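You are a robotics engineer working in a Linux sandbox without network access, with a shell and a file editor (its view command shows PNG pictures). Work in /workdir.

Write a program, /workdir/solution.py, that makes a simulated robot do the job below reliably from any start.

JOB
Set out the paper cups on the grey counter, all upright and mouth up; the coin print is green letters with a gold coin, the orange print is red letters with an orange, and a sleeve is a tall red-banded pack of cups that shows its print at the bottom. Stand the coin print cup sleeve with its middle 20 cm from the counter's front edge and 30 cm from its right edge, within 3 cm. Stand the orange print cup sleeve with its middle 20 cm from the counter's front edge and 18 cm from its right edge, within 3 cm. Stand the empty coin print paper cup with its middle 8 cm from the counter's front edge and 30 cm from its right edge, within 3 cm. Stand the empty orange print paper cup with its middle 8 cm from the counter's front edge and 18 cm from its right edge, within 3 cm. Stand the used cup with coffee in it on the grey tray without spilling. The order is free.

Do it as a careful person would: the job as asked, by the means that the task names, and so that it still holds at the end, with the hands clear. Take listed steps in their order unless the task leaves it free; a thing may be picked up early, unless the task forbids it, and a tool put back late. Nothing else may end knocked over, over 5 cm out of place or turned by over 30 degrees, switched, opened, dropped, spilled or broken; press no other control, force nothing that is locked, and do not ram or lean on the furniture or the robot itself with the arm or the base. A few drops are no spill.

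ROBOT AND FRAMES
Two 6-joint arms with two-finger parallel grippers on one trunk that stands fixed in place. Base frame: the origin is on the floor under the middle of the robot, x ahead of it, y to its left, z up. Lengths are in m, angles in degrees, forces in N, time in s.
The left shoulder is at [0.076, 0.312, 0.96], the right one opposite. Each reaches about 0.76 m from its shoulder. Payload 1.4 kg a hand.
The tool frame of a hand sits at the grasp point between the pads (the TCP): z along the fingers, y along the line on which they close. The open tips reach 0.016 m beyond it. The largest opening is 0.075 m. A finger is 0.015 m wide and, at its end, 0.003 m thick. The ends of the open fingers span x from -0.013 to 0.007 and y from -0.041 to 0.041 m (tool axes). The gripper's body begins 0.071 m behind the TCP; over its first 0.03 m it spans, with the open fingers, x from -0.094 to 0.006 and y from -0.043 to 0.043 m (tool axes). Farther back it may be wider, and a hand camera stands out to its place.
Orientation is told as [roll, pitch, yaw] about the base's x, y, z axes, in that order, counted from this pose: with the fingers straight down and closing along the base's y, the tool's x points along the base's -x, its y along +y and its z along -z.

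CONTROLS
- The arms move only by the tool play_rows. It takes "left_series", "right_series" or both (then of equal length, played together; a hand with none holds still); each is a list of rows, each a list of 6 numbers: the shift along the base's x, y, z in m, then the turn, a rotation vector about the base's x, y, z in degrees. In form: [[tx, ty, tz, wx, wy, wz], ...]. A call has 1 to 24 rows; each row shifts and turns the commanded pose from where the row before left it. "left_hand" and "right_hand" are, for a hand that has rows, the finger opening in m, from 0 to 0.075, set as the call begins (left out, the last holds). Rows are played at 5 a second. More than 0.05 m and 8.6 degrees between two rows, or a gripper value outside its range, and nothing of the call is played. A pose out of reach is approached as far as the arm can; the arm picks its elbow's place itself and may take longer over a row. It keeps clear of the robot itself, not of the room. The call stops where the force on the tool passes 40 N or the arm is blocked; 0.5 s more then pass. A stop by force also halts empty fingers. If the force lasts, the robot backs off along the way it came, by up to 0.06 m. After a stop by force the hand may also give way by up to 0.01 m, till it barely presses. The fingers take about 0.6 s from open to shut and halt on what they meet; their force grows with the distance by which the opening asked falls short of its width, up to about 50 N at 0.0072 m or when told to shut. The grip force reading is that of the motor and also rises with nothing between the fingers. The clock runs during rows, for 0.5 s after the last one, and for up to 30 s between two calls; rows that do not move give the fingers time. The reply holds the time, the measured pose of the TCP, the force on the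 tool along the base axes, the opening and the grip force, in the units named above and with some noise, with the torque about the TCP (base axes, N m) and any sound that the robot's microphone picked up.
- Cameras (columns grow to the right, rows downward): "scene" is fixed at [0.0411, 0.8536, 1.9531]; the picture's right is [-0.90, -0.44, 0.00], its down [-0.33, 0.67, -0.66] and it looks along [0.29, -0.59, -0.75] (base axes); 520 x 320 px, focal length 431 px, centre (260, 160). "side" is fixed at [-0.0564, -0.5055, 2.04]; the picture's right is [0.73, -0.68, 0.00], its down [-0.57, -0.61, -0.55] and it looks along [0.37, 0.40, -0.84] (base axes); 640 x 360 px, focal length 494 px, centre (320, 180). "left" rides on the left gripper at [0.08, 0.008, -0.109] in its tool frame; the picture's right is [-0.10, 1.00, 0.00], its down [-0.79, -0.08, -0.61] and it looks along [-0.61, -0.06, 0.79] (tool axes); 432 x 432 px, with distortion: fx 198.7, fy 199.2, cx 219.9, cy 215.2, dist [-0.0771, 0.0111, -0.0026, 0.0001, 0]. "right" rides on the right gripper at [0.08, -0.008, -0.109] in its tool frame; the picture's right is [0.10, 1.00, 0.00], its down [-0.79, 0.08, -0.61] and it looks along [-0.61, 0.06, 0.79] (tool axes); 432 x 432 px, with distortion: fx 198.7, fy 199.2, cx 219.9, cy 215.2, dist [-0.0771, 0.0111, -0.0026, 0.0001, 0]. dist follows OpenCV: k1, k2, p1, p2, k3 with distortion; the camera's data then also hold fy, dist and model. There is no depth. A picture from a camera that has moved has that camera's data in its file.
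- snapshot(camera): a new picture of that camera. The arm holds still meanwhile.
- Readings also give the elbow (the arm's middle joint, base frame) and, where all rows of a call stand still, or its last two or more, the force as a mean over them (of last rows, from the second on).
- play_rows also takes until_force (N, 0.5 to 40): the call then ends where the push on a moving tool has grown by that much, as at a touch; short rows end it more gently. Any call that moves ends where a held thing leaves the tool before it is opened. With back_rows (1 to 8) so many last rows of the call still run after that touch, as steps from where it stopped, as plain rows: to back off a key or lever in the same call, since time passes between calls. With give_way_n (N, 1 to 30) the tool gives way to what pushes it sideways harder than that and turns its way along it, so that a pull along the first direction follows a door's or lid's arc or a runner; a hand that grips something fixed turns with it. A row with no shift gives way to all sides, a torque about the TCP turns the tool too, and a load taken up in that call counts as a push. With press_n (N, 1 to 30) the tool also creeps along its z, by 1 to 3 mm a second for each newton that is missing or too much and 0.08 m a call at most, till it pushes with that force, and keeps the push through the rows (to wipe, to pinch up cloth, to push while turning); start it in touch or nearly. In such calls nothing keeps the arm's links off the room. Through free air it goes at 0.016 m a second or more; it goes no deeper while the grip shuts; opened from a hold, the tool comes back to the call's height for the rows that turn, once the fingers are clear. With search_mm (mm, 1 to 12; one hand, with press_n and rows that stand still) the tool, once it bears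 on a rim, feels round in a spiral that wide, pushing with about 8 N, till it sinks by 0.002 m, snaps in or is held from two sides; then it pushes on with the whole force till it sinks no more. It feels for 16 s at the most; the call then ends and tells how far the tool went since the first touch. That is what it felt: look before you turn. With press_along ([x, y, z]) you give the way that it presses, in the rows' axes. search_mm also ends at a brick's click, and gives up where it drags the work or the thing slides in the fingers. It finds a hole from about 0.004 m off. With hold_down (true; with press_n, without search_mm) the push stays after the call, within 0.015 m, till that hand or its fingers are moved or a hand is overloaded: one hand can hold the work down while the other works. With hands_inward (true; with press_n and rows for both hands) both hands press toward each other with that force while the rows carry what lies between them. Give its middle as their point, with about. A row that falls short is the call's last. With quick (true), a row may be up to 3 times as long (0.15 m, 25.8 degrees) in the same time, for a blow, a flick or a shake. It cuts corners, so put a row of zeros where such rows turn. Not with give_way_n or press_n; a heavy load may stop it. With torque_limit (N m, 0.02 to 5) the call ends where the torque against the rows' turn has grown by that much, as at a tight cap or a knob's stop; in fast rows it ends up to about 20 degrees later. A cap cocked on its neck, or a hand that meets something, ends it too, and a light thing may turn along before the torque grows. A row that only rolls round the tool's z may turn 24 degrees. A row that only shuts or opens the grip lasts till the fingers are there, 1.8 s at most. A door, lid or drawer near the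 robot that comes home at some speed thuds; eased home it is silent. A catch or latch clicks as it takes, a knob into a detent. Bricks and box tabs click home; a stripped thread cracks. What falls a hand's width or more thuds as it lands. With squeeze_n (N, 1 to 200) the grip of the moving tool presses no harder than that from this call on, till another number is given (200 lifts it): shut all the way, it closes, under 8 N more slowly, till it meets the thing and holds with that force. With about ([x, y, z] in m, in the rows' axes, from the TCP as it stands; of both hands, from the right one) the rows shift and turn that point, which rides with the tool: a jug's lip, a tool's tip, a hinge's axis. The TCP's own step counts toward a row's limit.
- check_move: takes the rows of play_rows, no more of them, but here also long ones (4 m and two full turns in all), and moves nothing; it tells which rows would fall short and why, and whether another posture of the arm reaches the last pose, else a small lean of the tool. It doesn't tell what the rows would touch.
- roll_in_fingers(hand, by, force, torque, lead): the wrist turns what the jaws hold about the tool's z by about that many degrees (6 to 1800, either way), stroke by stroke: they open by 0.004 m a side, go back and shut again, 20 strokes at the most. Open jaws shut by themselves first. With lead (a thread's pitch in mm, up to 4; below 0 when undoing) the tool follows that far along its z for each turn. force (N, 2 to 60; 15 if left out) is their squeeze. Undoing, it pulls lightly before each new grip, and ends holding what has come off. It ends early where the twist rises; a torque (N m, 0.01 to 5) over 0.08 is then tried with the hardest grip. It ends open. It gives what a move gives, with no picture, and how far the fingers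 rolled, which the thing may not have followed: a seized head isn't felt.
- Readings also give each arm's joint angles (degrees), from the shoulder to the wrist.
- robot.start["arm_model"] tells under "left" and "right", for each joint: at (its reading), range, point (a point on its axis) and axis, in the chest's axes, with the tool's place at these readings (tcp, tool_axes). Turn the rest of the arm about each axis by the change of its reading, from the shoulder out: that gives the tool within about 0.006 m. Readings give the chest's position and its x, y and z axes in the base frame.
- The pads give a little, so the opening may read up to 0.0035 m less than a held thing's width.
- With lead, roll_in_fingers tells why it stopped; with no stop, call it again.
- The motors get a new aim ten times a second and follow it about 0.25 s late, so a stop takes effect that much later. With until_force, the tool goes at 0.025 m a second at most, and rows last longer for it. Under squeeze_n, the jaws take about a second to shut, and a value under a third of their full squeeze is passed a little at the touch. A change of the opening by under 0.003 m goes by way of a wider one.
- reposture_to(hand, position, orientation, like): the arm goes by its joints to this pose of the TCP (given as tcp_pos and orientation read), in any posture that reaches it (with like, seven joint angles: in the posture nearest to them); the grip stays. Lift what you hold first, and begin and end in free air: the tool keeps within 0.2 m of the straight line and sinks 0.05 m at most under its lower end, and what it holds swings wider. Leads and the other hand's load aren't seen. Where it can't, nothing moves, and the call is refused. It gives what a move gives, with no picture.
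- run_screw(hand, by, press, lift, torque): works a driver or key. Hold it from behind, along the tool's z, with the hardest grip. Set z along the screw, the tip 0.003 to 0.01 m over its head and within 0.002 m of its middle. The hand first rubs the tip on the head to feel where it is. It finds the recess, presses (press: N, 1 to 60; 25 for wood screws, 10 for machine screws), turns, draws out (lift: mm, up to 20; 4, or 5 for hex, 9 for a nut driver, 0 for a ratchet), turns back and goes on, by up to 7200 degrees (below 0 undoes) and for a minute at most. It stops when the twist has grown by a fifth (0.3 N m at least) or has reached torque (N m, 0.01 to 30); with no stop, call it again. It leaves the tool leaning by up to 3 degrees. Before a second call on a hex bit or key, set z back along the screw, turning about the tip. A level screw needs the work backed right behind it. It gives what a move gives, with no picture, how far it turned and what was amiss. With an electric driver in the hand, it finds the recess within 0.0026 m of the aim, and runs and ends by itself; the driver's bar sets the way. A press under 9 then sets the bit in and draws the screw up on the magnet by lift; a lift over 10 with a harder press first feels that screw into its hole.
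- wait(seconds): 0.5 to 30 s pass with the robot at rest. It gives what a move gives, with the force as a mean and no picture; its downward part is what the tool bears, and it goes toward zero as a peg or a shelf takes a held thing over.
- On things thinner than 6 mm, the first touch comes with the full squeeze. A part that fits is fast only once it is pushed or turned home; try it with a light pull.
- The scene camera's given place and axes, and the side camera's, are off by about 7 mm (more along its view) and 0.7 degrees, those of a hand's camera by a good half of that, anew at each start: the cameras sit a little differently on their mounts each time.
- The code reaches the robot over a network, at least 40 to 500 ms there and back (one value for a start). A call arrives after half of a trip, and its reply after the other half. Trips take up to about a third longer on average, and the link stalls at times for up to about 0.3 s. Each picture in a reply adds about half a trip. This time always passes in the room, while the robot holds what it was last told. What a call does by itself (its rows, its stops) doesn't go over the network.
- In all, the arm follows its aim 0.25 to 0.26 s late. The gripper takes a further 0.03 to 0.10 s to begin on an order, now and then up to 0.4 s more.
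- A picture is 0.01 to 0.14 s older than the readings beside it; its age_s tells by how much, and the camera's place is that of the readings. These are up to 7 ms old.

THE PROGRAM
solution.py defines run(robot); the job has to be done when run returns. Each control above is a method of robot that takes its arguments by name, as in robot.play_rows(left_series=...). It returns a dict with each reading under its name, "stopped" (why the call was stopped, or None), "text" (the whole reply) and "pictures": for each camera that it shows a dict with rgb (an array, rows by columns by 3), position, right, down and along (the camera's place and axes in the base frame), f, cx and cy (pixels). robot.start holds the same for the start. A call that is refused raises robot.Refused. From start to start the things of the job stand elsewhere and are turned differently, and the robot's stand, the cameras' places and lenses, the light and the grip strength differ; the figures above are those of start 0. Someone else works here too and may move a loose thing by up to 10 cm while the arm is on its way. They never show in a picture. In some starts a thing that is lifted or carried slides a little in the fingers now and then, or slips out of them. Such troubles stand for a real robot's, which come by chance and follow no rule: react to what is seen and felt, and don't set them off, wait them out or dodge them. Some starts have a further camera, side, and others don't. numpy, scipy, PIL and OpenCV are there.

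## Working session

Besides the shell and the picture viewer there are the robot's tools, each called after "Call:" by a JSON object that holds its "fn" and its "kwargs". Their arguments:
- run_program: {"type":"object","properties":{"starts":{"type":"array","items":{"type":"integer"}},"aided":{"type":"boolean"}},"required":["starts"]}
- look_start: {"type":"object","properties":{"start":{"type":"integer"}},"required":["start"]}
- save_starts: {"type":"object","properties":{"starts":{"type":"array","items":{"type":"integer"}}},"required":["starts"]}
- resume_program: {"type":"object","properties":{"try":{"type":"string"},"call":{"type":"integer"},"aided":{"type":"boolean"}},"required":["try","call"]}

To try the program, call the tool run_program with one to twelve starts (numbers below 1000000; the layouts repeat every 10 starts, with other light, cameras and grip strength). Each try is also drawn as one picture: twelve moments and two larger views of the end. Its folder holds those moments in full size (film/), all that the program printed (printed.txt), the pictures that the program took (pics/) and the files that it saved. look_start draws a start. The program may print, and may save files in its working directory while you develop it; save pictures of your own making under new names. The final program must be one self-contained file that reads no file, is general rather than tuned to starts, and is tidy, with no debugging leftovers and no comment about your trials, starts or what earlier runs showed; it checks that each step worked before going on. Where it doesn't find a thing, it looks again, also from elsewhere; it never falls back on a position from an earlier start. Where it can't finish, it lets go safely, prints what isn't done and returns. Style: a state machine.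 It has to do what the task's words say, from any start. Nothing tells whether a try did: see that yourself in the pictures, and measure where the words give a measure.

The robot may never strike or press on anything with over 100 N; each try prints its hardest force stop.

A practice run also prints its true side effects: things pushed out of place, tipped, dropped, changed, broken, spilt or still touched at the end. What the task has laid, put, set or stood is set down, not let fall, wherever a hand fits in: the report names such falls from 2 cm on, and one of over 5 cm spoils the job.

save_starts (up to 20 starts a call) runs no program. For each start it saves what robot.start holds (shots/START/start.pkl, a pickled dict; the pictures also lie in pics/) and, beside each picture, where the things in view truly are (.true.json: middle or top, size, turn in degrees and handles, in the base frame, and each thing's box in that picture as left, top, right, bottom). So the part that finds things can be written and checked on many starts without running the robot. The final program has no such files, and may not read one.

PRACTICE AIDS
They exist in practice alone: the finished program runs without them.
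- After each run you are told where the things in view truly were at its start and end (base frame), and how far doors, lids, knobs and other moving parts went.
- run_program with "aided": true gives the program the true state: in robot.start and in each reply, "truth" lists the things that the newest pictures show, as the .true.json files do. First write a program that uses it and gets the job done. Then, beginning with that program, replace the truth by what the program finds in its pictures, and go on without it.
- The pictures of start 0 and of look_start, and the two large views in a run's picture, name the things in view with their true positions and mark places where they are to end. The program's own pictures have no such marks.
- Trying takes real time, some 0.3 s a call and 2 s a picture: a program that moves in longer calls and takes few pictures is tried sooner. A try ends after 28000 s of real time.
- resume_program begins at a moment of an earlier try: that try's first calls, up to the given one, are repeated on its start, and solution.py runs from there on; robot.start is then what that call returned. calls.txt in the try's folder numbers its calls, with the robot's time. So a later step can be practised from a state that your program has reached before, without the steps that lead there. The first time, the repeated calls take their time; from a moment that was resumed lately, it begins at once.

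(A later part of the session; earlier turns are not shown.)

Call:
{"fn": "run_program", "kwargs": {"starts": [119,120,121,122,123,124,125,126]}}

```text
start 119: the program ran to its end; ended at 289 s after 254 calls; force stops 0; side effects: none; picture: runs/045_start119/film.png
truly, at the start (base frame, m): orange print paper cup middle [0.586, 0.02, 0.939], turned -140.0 degrees; tray top [0.568, 0.264, 0.904], turned -175.0 degrees; orange print paper cup middle [0.66, -0.11, 0.939], turned 108.0 degrees; service counter top [0.48, 0.39, 0.9], turned -90.0 degrees; coin print paper cup middle [0.435, 0.01, 0.939], turned 142.0 degrees; coin print cup sleeve middle [0.703, -0.01, 1.002], turned -90.0 degrees; orange print cup sleeve middle [0.635, -0.26, 1.005], turned 171.0 degrees; microfibre cloth middle [0.51, 0.619, 0.903], its own corners [[0.345, 0.789, 0.903], [0.343, 0.465, 0.904], [0.666, 0.457, 0.903], [0.668, 0.779, 0.905]], 100% lying open; sorting tray middle [0.568, 0.264, 0.911], turned -175.0 degrees; right stock cupboard door middle [0.394, -0.134, 0.51], turned to 0.0 degrees (shut 0.0, open 108.0)
truly, at the end (base frame, m): orange print paper cup middle [0.529, 0.211, 0.943], turned -173.0 degrees; tray top [0.568, 0.264, 0.904], turned -175.0 degrees; orange print paper cup middle [0.429, -0.196, 0.939], turned 130.0 degrees; service counter top [0.48, 0.39, 0.9], turned -90.0 degrees; coin print paper cup middle [0.43, -0.08, 0.939], turned 142.0 degrees; coin print cup sleeve middle [0.553, -0.076, 1.002], turned -47.0 degrees; orange print cup sleeve middle [0.549, -0.196, 1.005], turned -166.0 degrees; sorting tray middle [0.568, 0.264, 0.911], turned -175.0 degrees
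truly, parts that move: right stock cupboard door turns from 0 (shut) to 108 (open) degrees: 0 at the start, 0 to 0 on the way, 0 at the end; light switch rocker turns from -7 (shut) to 7 (open) degrees: 7 at the start, 7 to 7 on the way, 7 at the end
All five things stand in their places.

start 120: the program ran to its end; ended at 284 s after 250 calls; force stops 0; side effects: none; picture: runs/045_start120/film.png
truly, at the start (base frame, m): orange print paper cup middle [0.53, 0.036, 0.939], turned -141.0 degrees; tray top [0.544, 0.326, 0.904], turned 177.0 degrees; orange print paper cup middle [0.63, -0.131, 0.939], turned 176.0 degrees; service counter top [0.48, 0.44, 0.9], turned -90.0 degrees; coin print paper cup middle [0.394, 0.054, 0.939], turned 0.0 degrees; coin print cup sleeve middle [0.658, -0.005, 1.002], turned -82.0 degrees; orange print cup sleeve middle [0.597, -0.25, 1.005], turned -107.0 degrees; sorting tray middle [0.544, 0.326, 0.911], turned 177.0 degrees; microfibre cloth middle [0.51, 0.669, 0.903], its own corners [[0.345, 0.839, 0.903], [0.343, 0.515, 0.904], [0.666, 0.507, 0.903], [0.668, 0.829, 0.905]], 100% lying open; right stock cupboard door middle [0.394, -0.084, 0.51], turned to 0.0 degrees (shut 0.0, open 108.0); ink pad middle [0.76, -0.254, 0.908], turned -90.0 degrees
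truly, at the end (base frame, m): orange print paper cup middle [0.547, 0.279, 0.943], turned -113.0 degrees; tray top [0.544, 0.326, 0.904], turned 177.0 degrees; orange print paper cup middle [0.428, -0.15, 0.939], turned 176.0 degrees; service counter top [0.48, 0.44, 0.9], turned -90.0 degrees; coin print paper cup middle [0.431, -0.033, 0.939], turned 1.0 degrees; coin print cup sleeve middle [0.552, -0.034, 1.002], turned -44.0 degrees; orange print cup sleeve middle [0.547, -0.148, 1.005], turned -94.0 degrees; sorting tray middle [0.544, 0.326, 0.911], turned 177.0 degrees
truly, parts that move: right stock cupboard door turns from 0 (shut) to 108 (open) degrees: 0 at the start, 0 to 0 on the way, 0 at the end; light switch rocker turns from -7 (shut) to 7 (open) degrees: 7 at the start, 7 to 7 on the way, 7 at the end
All five things stand in their places.

start 121: the program ran to its end; ended at 304 s after 243 calls; force stops 0; side effects: none; picture: runs/045_start121/film.png
truly, at the start (base frame, m): orange print paper cup middle [0.512, 0.03, 0.939], turned -90.0 degrees; tray top [0.689, 0.255, 0.904], turned -4.0 degrees; orange print paper cup middle [0.583, -0.111, 0.939], turned -131.0 degrees; service counter top [0.48, 0.39, 0.9], turned -90.0 degrees; coin print paper cup middle [0.397, 0.037, 0.939], turned 163.0 degrees; coin print cup sleeve middle [0.631, 0.013, 1.002], turned -154.0 degrees; orange print cup sleeve middle [0.579, -0.27, 1.005], turned -43.0 degrees; microfibre cloth middle [0.51, 0.619, 0.903], its own corners [[0.345, 0.789, 0.903], [0.343, 0.465, 0.904], [0.666, 0.457, 0.903], [0.668, 0.779, 0.905]], 100% lying open; sorting tray middle [0.689, 0.255, 0.911], turned -4.0 degrees; left stock cupboard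 door middle [0.394, 0.314, 0.51], turned to 0.0 degrees (shut 0.0, open 108.0); ink pad middle [0.732, -0.27, 0.908], turned -90.0 degrees; right stock cupboard door middle [0.394, -0.134, 0.51], turned to 0.0 degrees (shut 0.0, open 108.0)
truly, at the end (base frame, m): orange print paper cup middle [0.596, 0.206, 0.943], turned -76.0 degrees; tray top [0.689, 0.255, 0.904], turned -4.0 degrees; orange print paper cup middle [0.432, -0.2, 0.939], turned -131.0 degrees; service counter top [0.48, 0.39, 0.9], turned -90.0 degrees; coin print paper cup middle [0.428, -0.077, 0.939], turned 162.0 degrees; coin print cup sleeve middle [0.552, -0.079, 1.002], turned 154.0 degrees; orange print cup sleeve middle [0.545, -0.195, 1.005], turned -26.0 degrees
truly, parts that move: left stock cupboard door turns from 0 (shut) to 108 (open) degrees: 0 at the start, 0 to 0 on the way, 0 at the end; right stock cupboard door turns from 0 (shut) to 108 (open) degrees: 0 at the start, 0 to 0 on the way, 0 at the end; light switch rocker turns from -7 (shut) to 7 (open) degrees: 7 at the start, 7 to 7 on the way, 7 at the end
All five things stand in their places.

start 122: the program ran to its end; ended at 329 s after 256 calls; force stops 0; side effects: none; picture: runs/045_start122/film.png
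truly, at the start (base frame, m): orange print paper cup middle [0.569, -0.037, 0.939], turned -158.0 degrees; tray top [0.631, 0.211, 0.904], turned -6.0 degrees; orange print paper cup middle [0.673, -0.208, 0.939], turned 176.0 degrees; service counter top [0.48, 0.34, 0.9], turned -90.0 degrees; coin print paper cup middle [0.465, -0.02, 0.939], turned -90.0 degrees; coin print cup sleeve middle [0.697, -0.074, 1.002], turned 39.0 degrees; orange print cup sleeve middle [0.647, -0.319, 1.005], turned -105.0 degrees; sorting tray middle [0.631, 0.211, 0.911], turned -6.0 degrees; microfibre cloth middle [0.51, 0.569, 0.903], its own corners [[0.345, 0.739, 0.903], [0.343, 0.415, 0.904], [0.666, 0.407, 0.903], [0.668, 0.729, 0.905]], 100% lying open; left stock cupboard door middle [0.394, 0.264, 0.51], turned to 0.0 degrees (shut 0.0, open 108.0); right stock cupboard door middle [0.394, -0.184, 0.51], turned to 0.0 degrees (shut 0.0, open 108.0)
truly, at the end (base frame, m): orange print paper cup middle [0.538, 0.169, 0.943], turned 165.0 degrees; tray top [0.631, 0.211, 0.904], turned -6.0 degrees; orange print paper cup middle [0.431, -0.249, 0.939], turned -139.0 degrees; service counter top [0.48, 0.34, 0.9], turned -90.0 degrees; coin print paper cup middle [0.431, -0.128, 0.939], turned -91.0 degrees; coin print cup sleeve middle [0.549, -0.13, 1.002], turned 18.0 degrees; orange print cup sleeve middle [0.549, -0.245, 1.005], turned -94.0 degrees; microfibre cloth middle [0.51, 0.569, 0.903], its own corners [[0.345, 0.739, 0.903], [0.343, 0.415, 0.904], [0.666, 0.407, 0.903], [0.668, 0.729, 0.905]], 100% lying open
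truly, parts that move: left stock cupboard door turns from 0 (shut) to 108 (open) degrees: 0 at the start, 0 to 0 on the way, 0 at the end; right stock cupboard door turns from 0 (shut) to 108 (open) degrees: 0 at the start, 0 to 0 on the way, 0 at the end; light switch rocker turns from -7 (shut) to 7 (open) degrees: 7 at the start, 7 to 7 on the way, 7 at the end
All five things stand in their places.

start 123: the program ran to its end; ended at 333 s after 255 calls; force stops 0; side effects: none; picture: runs/045_start123/film.png
truly, at the start (base frame, m): orange print paper cup middle [0.561, 0.013, 0.939], turned -156.0 degrees; tray top [0.677, 0.27, 0.904], turned -176.0 degrees; orange print paper cup middle [0.673, -0.105, 0.939], turned 96.0 degrees; service counter top [0.48, 0.39, 0.9], turned -90.0 degrees; coin print paper cup middle [0.448, 0.008, 0.939], turned 82.0 degrees; coin print cup sleeve middle [0.699, -0.01, 1.002], turned -90.0 degrees; orange print cup sleeve middle [0.647, -0.248, 1.005], turned -105.0 degrees; sorting tray middle [0.677, 0.27, 0.911], turned -176.0 degrees; microfibre cloth middle [0.51, 0.619, 0.903], its own corners [[0.345, 0.789, 0.903], [0.343, 0.465, 0.904], [0.666, 0.457, 0.903], [0.668, 0.779, 0.905]], 100% lying open; left stock cupboard door middle [0.394, 0.314, 0.51], turned to 0.0 degrees (shut 0.0, open 108.0); right stock cupboard door middle [0.394, -0.134, 0.51], turned to 0.0 degrees (shut 0.0, open 108.0)
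truly, at the end (base frame, m): orange print paper cup middle [0.588, 0.214, 0.943], turned -146.0 degrees; tray top [0.677, 0.27, 0.904], turned -176.0 degrees; orange print paper cup middle [0.432, -0.195, 0.939], turned 119.0 degrees; service counter top [0.48, 0.39, 0.9], turned -90.0 degrees; coin print paper cup middle [0.427, -0.082, 0.939], turned 83.0 degrees; coin print cup sleeve middle [0.55, -0.074, 1.002], turned -61.0 degrees; orange print cup sleeve middle [0.551, -0.198, 1.005], turned -95.0 degrees
truly, parts that move: left stock cupboard door turns from 0 (shut) to 108 (open) degrees: 0 at the start, 0 to 0 on the way, 0 at the end; right stock cupboard door turns from 0 (shut) to 108 (open) degrees: 0 at the start, 0 to 0 on the way, 0 at the end; light switch rocker turns from -7 (shut) to 7 (open) degrees: 7 at the start, 7 to 7 on the way, 7 at the end
All five things stand in their places.

start 124: the program ran to its end; ended at 338 s after 263 calls; force stops 0; side effects: none; picture: runs/045_start124/film.png
truly, at the start (base frame, m): 
truly, at the end (base frame, m): orange print paper cup middle [0.561, 0.176, 0.943], turned -113.0 degrees; tray top [0.559, 0.225, 0.904], turned 1.0 degrees; orange print paper cup middle [0.382, -0.249, 0.939], turned -119.0 degrees; service counter top [0.43, 0.34, 0.9], turned -90.0 degrees; coin print paper cup middle [0.379, -0.131, 0.939], turned 112.0 degrees; coin print cup sleeve middle [0.499, -0.123, 1.002], turned -80.0 degrees; orange print cup sleeve middle [0.501, -0.247, 1.005], turned -133.0 degrees; sorting tray middle [0.559, 0.225, 0.911], turned 1.0 degrees; microfibre cloth middle [0.46, 0.569, 0.903], its own corners [[0.295, 0.739, 0.903], [0.293, 0.415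, 0.904], [0.616, 0.407, 0.903], [0.618, 0.729, 0.905]], 100% lying open
truly, parts that move: right stock cupboard door turns from 0 (shut) to 108 (open) degrees: 0 at the start, 0 to 0 on the way, 0 at the end; light switch rocker turns from -7 (shut) to 7 (open) degrees: 7 at the start, 7 to 7 on the way, 7 at the end
All five things stand in their places.

start 125: the program ran to its end; ended at 348 s after 255 calls; force stops 0; side effects: none; picture: runs/045_start125/film.png
truly, at the start (base frame, m): 
truly, at the end (base frame, m): orange print paper cup middle [0.611, 0.171, 0.943], turned -134.0 degrees; tray top [0.656, 0.21, 0.904], turned 0.0 degrees; orange print paper cup middle [0.38, -0.251, 0.939], turned 149.0 degrees; service counter top [0.43, 0.34, 0.9], turned -90.0 degrees; coin print paper cup middle [0.378, -0.128, 0.939], turned -165.0 degrees; coin print cup sleeve middle [0.501, -0.124, 1.002], turned 69.0 degrees; orange print cup sleeve middle [0.502, -0.247, 1.005], turned 15.0 degrees; microfibre cloth middle [0.46, 0.569, 0.903], its own corners [[0.295, 0.739, 0.903], [0.293, 0.415, 0.904], [0.616, 0.407, 0.903], [0.618, 0.729, 0.905]], 100% lying open
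truly, parts that move: right stock cupboard door turns from 0 (shut) to 108 (open) degrees: 0 at the start, 0 to 0 on the way, 0 at the end; light switch rocker turns from -7 (shut) to 7 (open) degrees: 7 at the start, 7 to 7 on the way, 7 at the end
All five things stand in their places.

start 126: the program ran to its end; ended at 367 s after 256 calls; force stops 0; side effects: none; picture: runs/045_start126/film.png
truly, at the start (base frame, m): orange print paper cup middle [0.591, 0.28, 0.939], turned -90.0 degrees; tray top [0.603, 0.529, 0.904], turned 2.0 degrees; orange print paper cup middle [0.703, 0.093, 0.939], turned -169.0 degrees; service counter top [0.43, 0.64, 0.9], turned -90.0 degrees; coin print paper cup middle [0.477, 0.264, 0.939], turned -96.0 degrees; coin print cup sleeve middle [0.714, 0.229, 1.002], turned 165.0 degrees; orange print cup sleeve middle [0.675, -0.059, 1.005], turned -6.0 degrees; sorting tray middle [0.603, 0.529, 0.911], turned 2.0 degrees
truly, at the end (base frame, m): orange print paper cup middle [0.517, 0.469, 0.943], turned -76.0 degrees; tray top [0.603, 0.529, 0.904], turned 2.0 degrees; orange print paper cup middle [0.379, 0.05, 0.939], turned -177.0 degrees; service counter top [0.43, 0.64, 0.9], turned -90.0 degrees; coin print paper cup middle [0.382, 0.168, 0.939], turned -89.0 degrees; coin print cup sleeve middle [0.504, 0.168, 1.002], turned 142.0 degrees; orange print cup sleeve middle [0.496, 0.048, 1.005], turned 21.0 degrees
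truly, parts that move: light switch rocker turns from -7 (shut) to 7 (open) degrees: 7 at the start, 7 to 7 on the way, 7 at the end; right stock cupboard door turns from 0 (shut) to 108 (open) degrees: 0 at the start, 0 to 0 on the way, 0 at the end
All five things stand in their places.
```

```bash
cd /workdir; cmp solution.py dev/final_candidate_2.py && echo same; ls runs/044_start117; cat runs/04[45]_*/printed.txt | sort | uniq -c; cat dev/replay.py; cat dev/brief.sh; ls dev
```

```text
same
calls.txt
film
film.png
pics
printed.txt
solution.py
     16 All five things stand in their places.
# replay.py RUNDIR [solution]  -> runs a solution on the recorded replies; log in /tmp/replay/log.txt
import sys,pickle,glob,os,runpy,numpy as np
from PIL import Image
class End(BaseException): pass
class Replay:
    replay=1
    class Refused(Exception): pass
    def __init__(s,d):
        s.start,s.calls=pickle.load(open(d+'/rec.pkl','rb')); s.k=0
        for c,p in s.start['pictures'].items(): p['rgb']=np.array(Image.open(f'{d}/pics/000_{c}.png').convert('RGB'))
        fs=[f for f in sorted(glob.glob(d+'/pics/*.png'),key=lambda f:int(os.path.basename(f).split('_')[0])) if not os.path.basename(f).startswith('000')]
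        s.files={}
        for i,(n,kw,r) in enumerate(s.calls):
            if n=='snapshot': s.files[i]=fs[len(s.files)]; assert kw['camera'] in s.files[i]
    def reply(s,i):
        n,kw,r=s.calls[i]
        if n=='snapshot': r['pictures'][kw['camera']]['rgb']=np.array(Image.open(s.files[i]).convert('RGB'))
        return r
    def _do(s,name,kw):
        if s.k>=len(s.calls) or s.calls[s.k][0]!=name or kw.get('camera')!=s.calls[s.k][1].get('camera'): print('diverged at call',s.k+1); raise End
        s.k+=1; return s.reply(s.k-1)
    def play_rows(s,**k): return s._do('play_rows',k)
    def snapshot(s,**k): return s._do('snapshot',k)
    def wait(s,**k): return s._do('wait',k)
if __name__=='__main__':
    d=os.path.abspath(sys.argv[1]); sol=os.path.abspath(sys.argv[2] if len(sys.argv)>2 else '/workdir/solution.py')
    os.makedirs('/tmp/replay',exist_ok=True); os.chdir('/tmp/replay')
    try: runpy.run_path(sol)['run'](Replay(d))
    except End: pass
#!/bin/bash
# brief.sh RUNDIR.. : short story of a run
for d in "$@"; do echo "##### $d"; grep -E "MOVE|FAULT|SHIFT|!!|survey|-> END|Error|RECOVER" $d/log.txt | cut -c1-130; cat $d/printed.txt | cut -c1-250; done
b.sh
base.py
brief.sh
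bx.sh
calls.py
cupstat.py
dry.py
e1.py
e2.py
faults.py
final.py
final_candidate_1.py
final_candidate_2.py
good_012.py
held
held101.py
heldeval.py
heldset.py
kin.py
last_013.py
last_015.py
last_019.py
lib.py
log.txt
mk5.sh
mk6.sh
mk7.sh
mont.py
moved.py
opens.py
p0_head.py
p1_kin.py
p2_view.py
p3_world.py
p3b_find.py
p4_plan.py
p5_arms.py
p6_job.py
pic.py
rec.py
replay.py
rows48.pkl
show.py
stops.py
sub.py
surv
surveval.py
surveyset.py
t_grips.py
t_jam.py
t_lag.py
t_mask.py
t_mask2.py
t_plan.py
t_poly.py
t_rand.py
t_shift.py
t_shift2.py
t_survey0.py
t_tray.py
tilts.py
tilts2.py
upstat.py
v1.py
vis0.py
widths.py
x1.py
x2.py
x3.py
x4.py
x5.py
x6.py
x7.py
xlib.py
```

View /workdir/runs/044_start117/film.png

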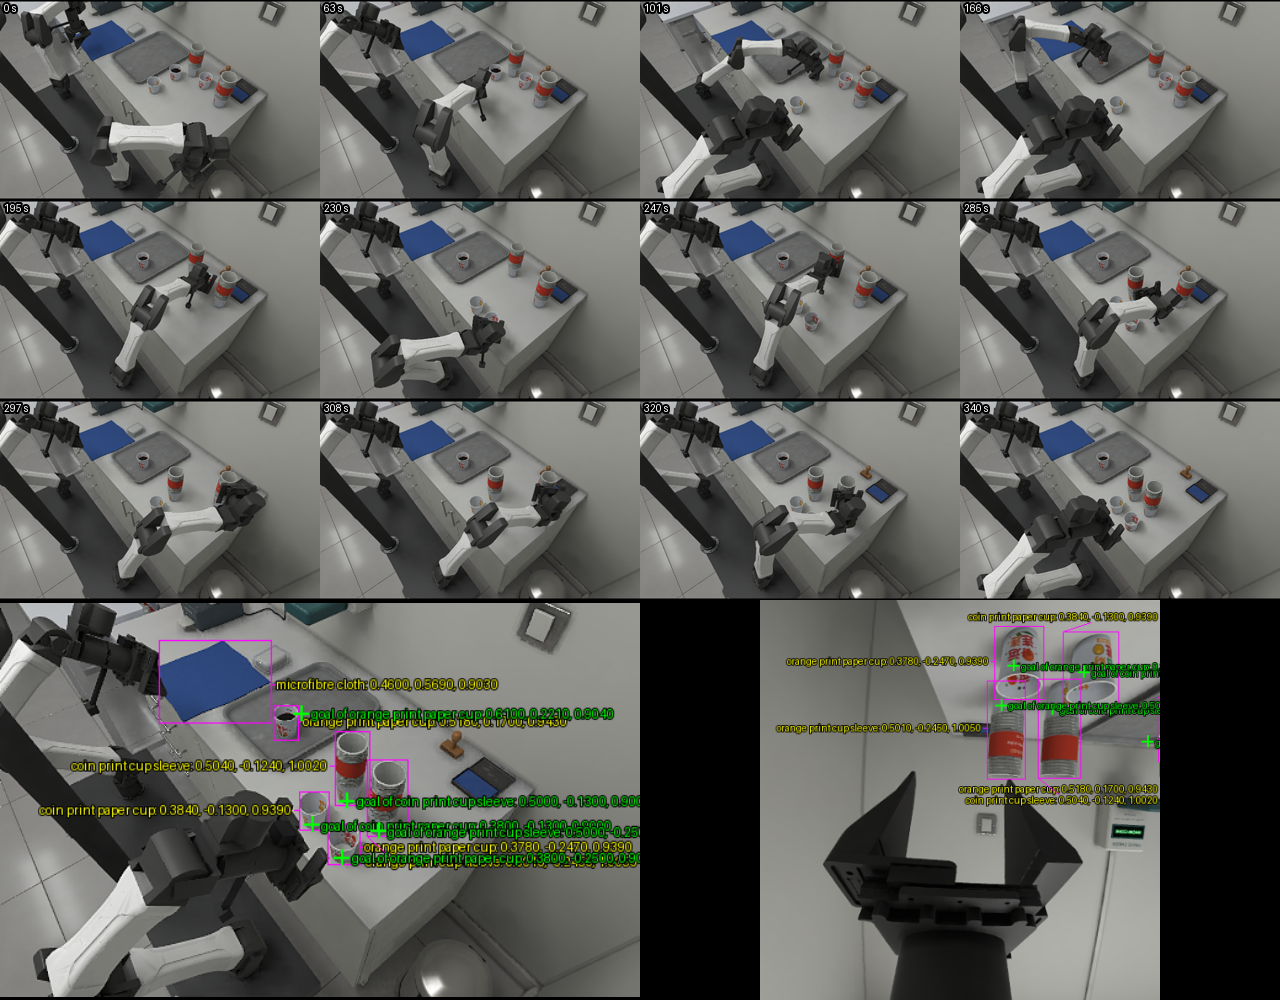

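View /workdir/runs/044_start112/film.png

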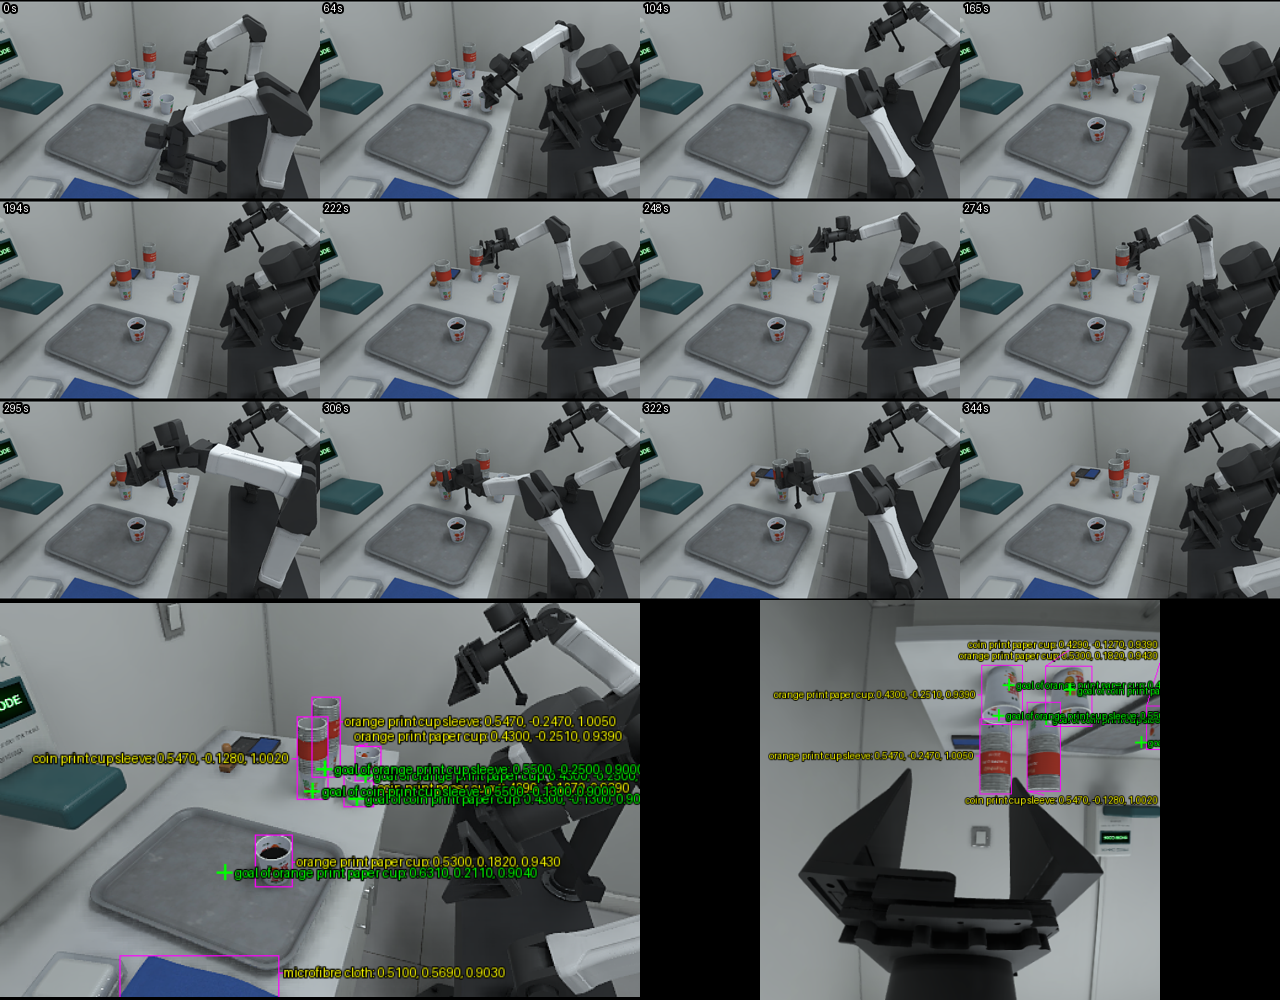

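```bash
cd /workdir; cat > /tmp/seq.py <<'E'
import sys,glob,os,cv2,numpy as np
def seq(d,cam,t0,t1,out):
    T=[float(l.split()[1]) for l in open(d+'/calls.txt') if 'snapshot' in l]
    fs=[f for f in sorted(glob.glob(d+'/pics/*.png'),key=lambda f:int(os.path.basename(f).split('_')[0])) if not os.path.basename(f).startswith('000')]
    ims=[]
    for f,t in zip(fs,T):
        if cam in f and t0<=t<=t1:
            im=cv2.resize(cv2.imread(f),(260,260),interpolation=cv2.INTER_AREA); cv2.putText(im,'%.0f s'%t,(4,250),0,.6,(0,255,255),2); ims.append(im)
    ims+= [ims[0]*0]*(-len(ims)%5)
    cv2.imwrite(out,np.vstack([np.hstack(ims[i:i+5]) for i in range(0,len(ims),5)]))
seq('runs/044_start112','right',208,245,'/tmp/s112.png'); seq('runs/044_start117','left',98,150,'/tmp/s117.png')
E
python3 /tmp/seq.py
```

```text
(no output)
```

View /tmp/s112.png

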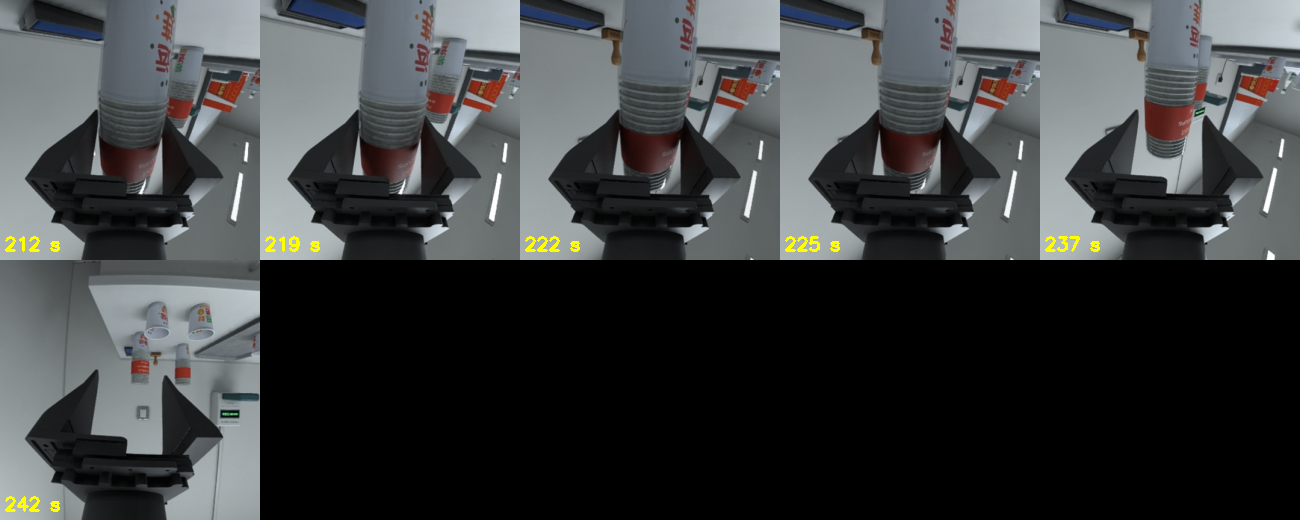

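View /tmp/s117.png

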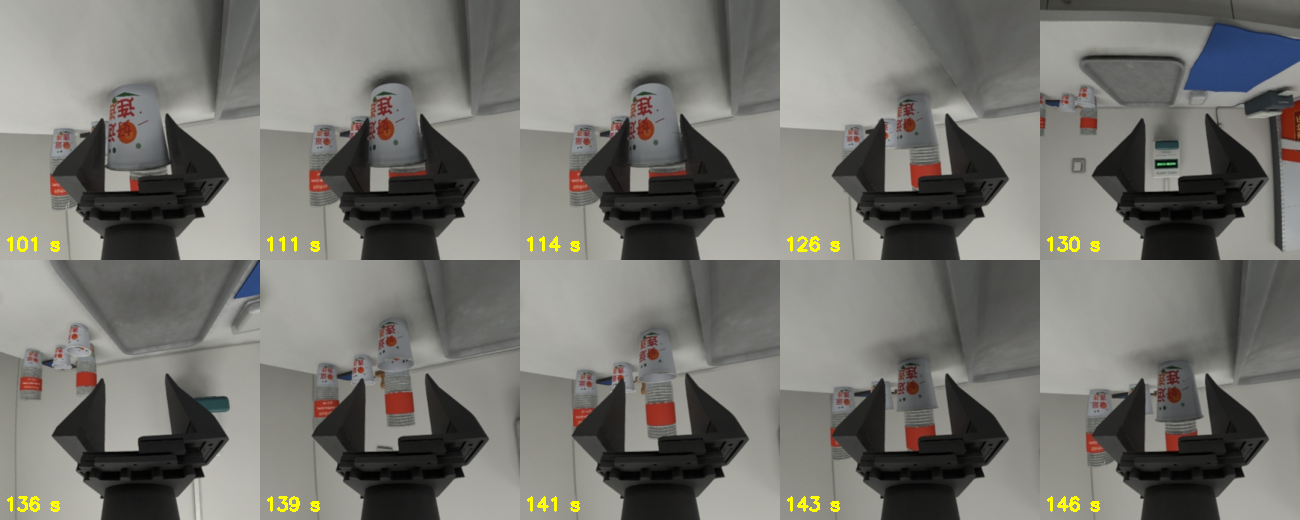

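Call:
{"fn": "run_program", "kwargs": {"starts": [5127,20348,77419,130560,254671,398782,612893,905014]}}

```text
start 5127: the program ran to its end; ended at 407 s after 301 calls; force stops 0; side effects: none; picture: runs/046_start5127/film.png
truly, at the start (base frame, m): orange print paper cup middle [0.604, -0.02, 0.939], turned -90.0 degrees; tray top [0.61, 0.221, 0.904], turned 180.0 degrees; orange print paper cup middle [0.686, -0.166, 0.939], turned -103.0 degrees; service counter top [0.43, 0.34, 0.9], turned -90.0 degrees; coin print paper cup middle [0.452, -0.018, 0.939], turned 77.0 degrees; coin print cup sleeve middle [0.705, -0.063, 1.002], turned 15.0 degrees; orange print cup sleeve middle [0.658, -0.3, 1.005], turned -148.0 degrees; microfibre cloth middle [0.46, 0.569, 0.903], its own corners [[0.295, 0.739, 0.903], [0.293, 0.415, 0.904], [0.616, 0.407, 0.903], [0.618, 0.729, 0.905]], 100% lying open
truly, at the end (base frame, m): orange print paper cup middle [0.517, 0.179, 0.943], turned -66.0 degrees; tray top [0.61, 0.221, 0.904], turned 180.0 degrees; orange print paper cup middle [0.382, -0.249, 0.939], turned -93.0 degrees; service counter top [0.43, 0.34, 0.9], turned -90.0 degrees; coin print paper cup middle [0.382, -0.129, 0.939], turned 77.0 degrees; coin print cup sleeve middle [0.498, -0.128, 1.002], turned -18.0 degrees; orange print cup sleeve middle [0.503, -0.245, 1.005], turned -133.0 degrees; microfibre cloth middle [0.46, 0.569, 0.903], its own corners [[0.295, 0.739, 0.903], [0.293, 0.415, 0.904], [0.616, 0.407, 0.903], [0.618, 0.729, 0.905]], 100% lying open
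truly, parts that move: right stock cupboard door turns from 0 (shut) to 108 (open) degrees: 0 at the start, 0 to 0 on the way, 0 at the end; light switch rocker turns from -7 (shut) to 7 (open) degrees: 7 at the start, 7 to 7 on the way, 7 at the end
All five things stand in their places.

start 20348: the program ran to its end; ended at 286 s after 244 calls; force stops 0; side effects: none; picture: runs/046_start20348/film.png
truly, at the start (base frame, m): orange print paper cup middle [0.551, -0.011, 0.939], turned 81.0 degrees; tray top [0.523, 0.257, 0.904], turned 3.0 degrees; orange print paper cup middle [0.635, -0.159, 0.939], turned 59.0 degrees; service counter top [0.48, 0.39, 0.9], turned -90.0 degrees; coin print paper cup middle [0.448, -0.01, 0.939], turned 101.0 degrees; coin print cup sleeve middle [0.675, -0.031, 1.002], turned 48.0 degrees; orange print cup sleeve middle [0.607, -0.303, 1.005], turned -96.0 degrees; microfibre cloth middle [0.51, 0.619, 0.903], its own corners [[0.345, 0.789, 0.903], [0.343, 0.465, 0.904], [0.666, 0.457, 0.903], [0.668, 0.779, 0.905]], 100% lying open; sorting tray middle [0.523, 0.257, 0.911], turned 3.0 degrees; right stock cupboard door middle [0.394, -0.134, 0.51], turned to 0.0 degrees (shut 0.0, open 108.0); ink pad middle [0.76, -0.301, 0.908], turned -90.0 degrees
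truly, at the end (base frame, m): orange print paper cup middle [0.52, 0.214, 0.943], turned 82.0 degrees; tray top [0.523, 0.257, 0.904], turned 3.0 degrees; orange print paper cup middle [0.432, -0.199, 0.939], turned 82.0 degrees; service counter top [0.48, 0.39, 0.9], turned -90.0 degrees; coin print paper cup middle [0.431, -0.079, 0.939], turned 97.0 degrees; coin print cup sleeve middle [0.552, -0.087, 1.002], turned 2.0 degrees; orange print cup sleeve middle [0.551, -0.201, 1.005], turned -70.0 degrees; sorting tray middle [0.523, 0.257, 0.911], turned 3.0 degrees
truly, parts that move: right stock cupboard door turns from 0 (shut) to 108 (open) degrees: 0 at the start, 0 to 0 on the way, 0 at the end; light switch rocker turns from -7 (shut) to 7 (open) degrees: 7 at the start, 7 to 7 on the way, 7 at the end
All five things stand in their places.

start 77419: the program ran to its end; ended at 272 s after 253 calls; force stops 0; side effects: none; picture: runs/046_start77419/film.png
truly, at the start (base frame, m): orange print paper cup middle [0.586, 0.02, 0.939], turned -140.0 degrees; tray top [0.568, 0.264, 0.904], turned -175.0 degrees; orange print paper cup middle [0.66, -0.11, 0.939], turned 108.0 degrees; service counter top [0.48, 0.39, 0.9], turned -90.0 degrees; coin print paper cup middle [0.435, 0.01, 0.939], turned 142.0 degrees; coin print cup sleeve middle [0.703, -0.01, 1.002], turned -90.0 degrees; orange print cup sleeve middle [0.635, -0.26, 1.005], turned 171.0 degrees; microfibre cloth middle [0.51, 0.619, 0.903], its own corners [[0.345, 0.789, 0.903], [0.343, 0.465, 0.904], [0.666, 0.457, 0.903], [0.668, 0.779, 0.905]], 100% lying open; sorting tray middle [0.568, 0.264, 0.911], turned -175.0 degrees; right stock cupboard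 door middle [0.394, -0.134, 0.51], turned to 0.0 degrees (shut 0.0, open 108.0)
truly, at the end (base frame, m): orange print paper cup middle [0.528, 0.22, 0.943], turned -171.0 degrees; tray top [0.568, 0.264, 0.904], turned -175.0 degrees; orange print paper cup middle [0.43, -0.198, 0.939], turned 129.0 degrees; service counter top [0.48, 0.39, 0.9], turned -90.0 degrees; coin print paper cup middle [0.43, -0.08, 0.939], turned 142.0 degrees; coin print cup sleeve middle [0.552, -0.074, 1.002], turned -49.0 degrees; orange print cup sleeve middle [0.547, -0.196, 1.005], turned -177.0 degrees; sorting tray middle [0.568, 0.264, 0.911], turned -175.0 degrees
truly, parts that move: right stock cupboard door turns from 0 (shut) to 108 (open) degrees: 0 at the start, 0 to 0 on the way, 0 at the end; light switch rocker turns from -7 (shut) to 7 (open) degrees: 7 at the start, 7 to 7 on the way, 7 at the end
All five things stand in their places.

start 130560: the program ran to its end; ended at 273 s after 251 calls; force stops 0; side effects: none; picture: runs/046_start130560/film.png
truly, at the start (base frame, m): orange print paper cup middle [0.53, 0.036, 0.939], turned -141.0 degrees; tray top [0.544, 0.326, 0.904], turned 177.0 degrees; orange print paper cup middle [0.63, -0.131, 0.939], turned 176.0 degrees; service counter top [0.48, 0.44, 0.9], turned -90.0 degrees; coin print paper cup middle [0.394, 0.054, 0.939], turned 0.0 degrees; coin print cup sleeve middle [0.658, -0.005, 1.002], turned -82.0 degrees; orange print cup sleeve middle [0.597, -0.25, 1.005], turned -107.0 degrees; sorting tray middle [0.544, 0.326, 0.911], turned 177.0 degrees; microfibre cloth middle [0.51, 0.669, 0.903], its own corners [[0.345, 0.839, 0.903], [0.343, 0.515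, 0.904], [0.666, 0.507, 0.903], [0.668, 0.829, 0.905]], 100% lying open; right stock cupboard door middle [0.394, -0.084, 0.51], turned to 0.0 degrees (shut 0.0, open 108.0); ink pad middle [0.76, -0.254, 0.908], turned -90.0 degrees
truly, at the end (base frame, m): orange print paper cup middle [0.545, 0.277, 0.943], turned -118.0 degrees; tray top [0.544, 0.326, 0.904], turned 177.0 degrees; orange print paper cup middle [0.427, -0.152, 0.939], turned 168.0 degrees; service counter top [0.48, 0.44, 0.9], turned -90.0 degrees; coin print paper cup middle [0.431, -0.031, 0.939], turned 0.0 degrees; coin print cup sleeve middle [0.552, -0.03, 1.002], turned -45.0 degrees; orange print cup sleeve middle [0.549, -0.15, 1.005], turned -93.0 degrees; sorting tray middle [0.544, 0.326, 0.911], turned 177.0 degrees
truly, parts that move: right stock cupboard door turns from 0 (shut) to 108 (open) degrees: 0 at the start, 0 to 0 on the way, 0 at the end; light switch rocker turns from -7 (shut) to 7 (open) degrees: 7 at the start, 7 to 7 on the way, 7 at the end
All five things stand in their places.

start 254671: the program ran to its end; ended at 373 s after 248 calls; force stops 0; side effects: none; picture: runs/046_start254671/film.png
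truly, at the start (base frame, m): orange print paper cup middle [0.512, 0.03, 0.939], turned -90.0 degrees; tray top [0.689, 0.255, 0.904], turned -4.0 degrees; orange print paper cup middle [0.583, -0.111, 0.939], turned -131.0 degrees; service counter top [0.48, 0.39, 0.9], turned -90.0 degrees; coin print paper cup middle [0.397, 0.037, 0.939], turned 163.0 degrees; coin print cup sleeve middle [0.631, 0.013, 1.002], turned -154.0 degrees; orange print cup sleeve middle [0.579, -0.27, 1.005], turned -43.0 degrees; microfibre cloth middle [0.51, 0.619, 0.903], its own corners [[0.345, 0.789, 0.903], [0.343, 0.465, 0.904], [0.666, 0.457, 0.903], [0.668, 0.779, 0.905]], 100% lying open; left stock cupboard door middle [0.394, 0.314, 0.51], turned to 0.0 degrees (shut 0.0, open 108.0); sorting tray middle [0.689, 0.255, 0.911], turned -4.0 degrees; ink pad middle [0.732, -0.27, 0.908], turned -90.0 degrees; right stock cupboard door middle [0.394, -0.134, 0.51], turned to 0.0 degrees (shut 0.0, open 108.0)
truly, at the end (base frame, m): orange print paper cup middle [0.597, 0.221, 0.943], turned -75.0 degrees; tray top [0.689, 0.255, 0.904], turned -4.0 degrees; orange print paper cup middle [0.436, -0.2, 0.939], turned -124.0 degrees; service counter top [0.48, 0.39, 0.9], turned -90.0 degrees; coin print paper cup middle [0.434, -0.079, 0.939], turned 163.0 degrees; coin print cup sleeve middle [0.549, -0.083, 1.002], turned 155.0 degrees; orange print cup sleeve middle [0.551, -0.198, 1.005], turned -36.0 degrees
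truly, parts that move: left stock cupboard door turns from 0 (shut) to 108 (open) degrees: 0 at the start, 0 to 0 on the way, 0 at the end; right stock cupboard door turns from 0 (shut) to 108 (open) degrees: 0 at the start, 0 to 0 on the way, 0 at the end
All five things stand in their places.

start 398782: the program ran to its end; ended at 352 s after 295 calls; force stops 0; side effects: none; picture: runs/046_start398782/film.png
truly, at the start (base frame, m): orange print paper cup middle [0.569, -0.037, 0.939], turned -158.0 degrees; tray top [0.631, 0.211, 0.904], turned -6.0 degrees; orange print paper cup middle [0.673, -0.208, 0.939], turned 176.0 degrees; service counter top [0.48, 0.34, 0.9], turned -90.0 degrees; coin print paper cup middle [0.465, -0.02, 0.939], turned -90.0 degrees; coin print cup sleeve middle [0.697, -0.074, 1.002], turned 39.0 degrees; orange print cup sleeve middle [0.647, -0.319, 1.005], turned -105.0 degrees; microfibre cloth middle [0.51, 0.569, 0.903], its own corners [[0.345, 0.739, 0.903], [0.343, 0.415, 0.904], [0.666, 0.407, 0.903], [0.668, 0.729, 0.905]], 100% lying open; sorting tray middle [0.631, 0.211, 0.911], turned -6.0 degrees; left stock cupboard door middle [0.394, 0.264, 0.51], turned to 0.0 degrees (shut 0.0, open 108.0); right stock cupboard door middle [0.394, -0.184, 0.51], turned to 0.0 degrees (shut 0.0, open 108.0)
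truly, at the end (base frame, m): orange print paper cup middle [0.543, 0.165, 0.943], turned 165.0 degrees; tray top [0.631, 0.211, 0.904], turned -6.0 degrees; orange print paper cup middle [0.431, -0.249, 0.939], turned -132.0 degrees; service counter top [0.48, 0.34, 0.9], turned -90.0 degrees; coin print paper cup middle [0.432, -0.13, 0.939], turned -91.0 degrees; coin print cup sleeve middle [0.549, -0.127, 1.002], turned 63.0 degrees; orange print cup sleeve middle [0.546, -0.247, 1.005], turned -73.0 degrees; microfibre cloth middle [0.51, 0.569, 0.903], its own corners [[0.345, 0.739, 0.903], [0.343, 0.415, 0.904], [0.666, 0.407, 0.903], [0.668, 0.729, 0.905]], 100% lying open
truly, parts that move: left stock cupboard door turns from 0 (shut) to 108 (open) degrees: 0 at the start, 0 to 0 on the way, 0 at the end; right stock cupboard door turns from 0 (shut) to 108 (open) degrees: 0 at the start, 0 to 0 on the way, 0 at the end; light switch rocker turns from -7 (shut) to 7 (open) degrees: 7 at the start, 7 to 7 on the way, 7 at the end
All five things stand in their places.

start 612893: the program ran to its end; ended at 406 s after 292 calls; force stops 0; side effects: none; picture: runs/046_start612893/film.png
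truly, at the start (base frame, m): orange print paper cup middle [0.561, 0.013, 0.939], turned -156.0 degrees; tray top [0.677, 0.27, 0.904], turned -176.0 degrees; orange print paper cup middle [0.673, -0.105, 0.939], turned 96.0 degrees; service counter top [0.48, 0.39, 0.9], turned -90.0 degrees; coin print paper cup middle [0.448, 0.008, 0.939], turned 82.0 degrees; coin print cup sleeve middle [0.699, -0.01, 1.002], turned -90.0 degrees; orange print cup sleeve middle [0.647, -0.248, 1.005], turned -105.0 degrees; sorting tray middle [0.677, 0.27, 0.911], turned -176.0 degrees; microfibre cloth middle [0.51, 0.619, 0.903], its own corners [[0.345, 0.789, 0.903], [0.343, 0.465, 0.904], [0.666, 0.457, 0.903], [0.668, 0.779, 0.905]], 100% lying open; left stock cupboard door middle [0.394, 0.314, 0.51], turned to 0.0 degrees (shut 0.0, open 108.0); right stock cupboard door middle [0.394, -0.134, 0.51], turned to 0.0 degrees (shut 0.0, open 108.0)
truly, at the end (base frame, m): orange print paper cup middle [0.587, 0.221, 0.943], turned -150.0 degrees; tray top [0.677, 0.27, 0.904], turned -176.0 degrees; orange print paper cup middle [0.429, -0.201, 0.939], turned 112.0 degrees; service counter top [0.48, 0.39, 0.9], turned -90.0 degrees; coin print paper cup middle [0.43, -0.08, 0.939], turned 88.0 degrees; coin print cup sleeve middle [0.553, -0.076, 1.002], turned -53.0 degrees; orange print cup sleeve middle [0.549, -0.196, 1.005], turned -98.0 degrees
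truly, parts that move: left stock cupboard door turns from 0 (shut) to 108 (open) degrees: 0 at the start, 0 to 0 on the way, 0 at the end; right stock cupboard door turns from 0 (shut) to 108 (open) degrees: 0 at the start, 0 to 0 on the way, 0 at the end; light switch rocker turns from -7 (shut) to 7 (open) degrees: 7 at the start, 7 to 7 on the way, 7 at the end
All five things stand in their places.

start 905014: the program ran to its end; ended at 308 s after 264 calls; force stops 0; side effects: none; picture: runs/046_start905014/film.png
truly, at the start (base frame, m): 
truly, at the end (base frame, m): orange print paper cup middle [0.559, 0.18, 0.943], turned -119.0 degrees; tray top [0.559, 0.225, 0.904], turned 2.0 degrees; orange print paper cup middle [0.383, -0.249, 0.939], turned -125.0 degrees; service counter top [0.43, 0.34, 0.9], turned -90.0 degrees; coin print paper cup middle [0.383, -0.128, 0.939], turned 109.0 degrees; coin print cup sleeve middle [0.504, -0.125, 1.002], turned -62.0 degrees; orange print cup sleeve middle [0.499, -0.248, 1.005], turned -129.0 degrees; sorting tray middle [0.559, 0.225, 0.911], turned 2.0 degrees; microfibre cloth middle [0.46, 0.569, 0.903], its own corners [[0.295, 0.739, 0.903], [0.293, 0.415, 0.904], [0.616, 0.407, 0.903], [0.618, 0.729, 0.905]], 100% lying open
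truly, parts that move: right stock cupboard door turns from 0 (shut) to 108 (open) degrees: 0 at the start, 0 to 0 on the way, 0 at the end; light switch rocker turns from -7 (shut) to 7 (open) degrees: 7 at the start, 7 to 7 on the way, 7 at the end
All five things stand in their places.
```

```bash
cd /workdir; for d in runs/04[456]_*; do echo $(basename $d) $(grep -c . $d/calls.txt) waits: $(grep wait $d/calls.txt | awk '{printf "%d ",$2}'); done
```

```text
044_start111 241 waits: 62 113 166 214 262
044_start112 299 waits: 62 108 162 216 224 264 315
044_start113 247 waits: 76 140 209 280 347
044_start114 259 waits: 60 109 166 223 276
044_start115 254 waits: 59 107 160 212 264
044_start116 260 waits: 72 144 215 283 340
044_start117 304 waits: 58 105 113 156 204 256 312
044_start118 246 waits: 64 115 171 237 287
045_start119 254 waits: 57 103 155 206 263
045_start120 250 waits: 57 105 154 209 262
045_start121 243 waits: 62 115 170 223 273
045_start122 256 waits: 63 115 178 238 294
045_start123 255 waits: 65 118 181 242 302
045_start124 263 waits: 62 116 179 246 305
045_start125 255 waits: 66 122 186 251 317
045_start126 256 waits: 70 140 207 275 332
046_start130560 251 waits: 54 101 151 202 251
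046_start20348 244 waits: 57 103 157 207 258
046_start254671 248 waits: 70 134 202 266 277 331
046_start398782 295 waits: 58 105 161 219 270 275 322
046_start5127 301 waits: 65 121 128 178 240 305 365
046_start612893 292 waits: 68 123 129 181 247 311 373
046_start77419 253 waits: 53 95 146 195 248
046_start905014 264 waits: 58 106 160 216 275
```

```bash
cd /workdir; cat > /tmp/seq2.py <<'E'
import glob,os,cv2,numpy as np
def seq(d,t0,t1):
    T=[float(l.split()[1]) for l in open(d+'/calls.txt') if 'snapshot' in l]
    fs=[f for f in sorted(glob.glob(d+'/pics/*.png'),key=lambda f:int(os.path.basename(f).split('_')[0])) if not os.path.basename(f).startswith('000')]
    ims=[]
    for f,t in zip(fs,T):
        if 'scene' not in f and t0<=t<=t1:
            im=cv2.resize(cv2.imread(f)[:330,60:390],(280,280),interpolation=cv2.INTER_AREA); cv2.putText(im,'%s %.0f s'%(d[14:],t),(4,272),0,.6,(0,255,255),2); ims.append(im)
    ims=ims[-5:]; return np.hstack(ims+[ims[0]*0]*(5-len(ims)))
cv2.imwrite('/tmp/s.png',np.vstack([seq('runs/046_start5127',113,131),seq('runs/046_start612893',115,132),seq('runs/046_start398782',263,278),seq('runs/046_start254671',258,280)]))
E
python3 /tmp/seq2.py
```

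```text
(no output)
```

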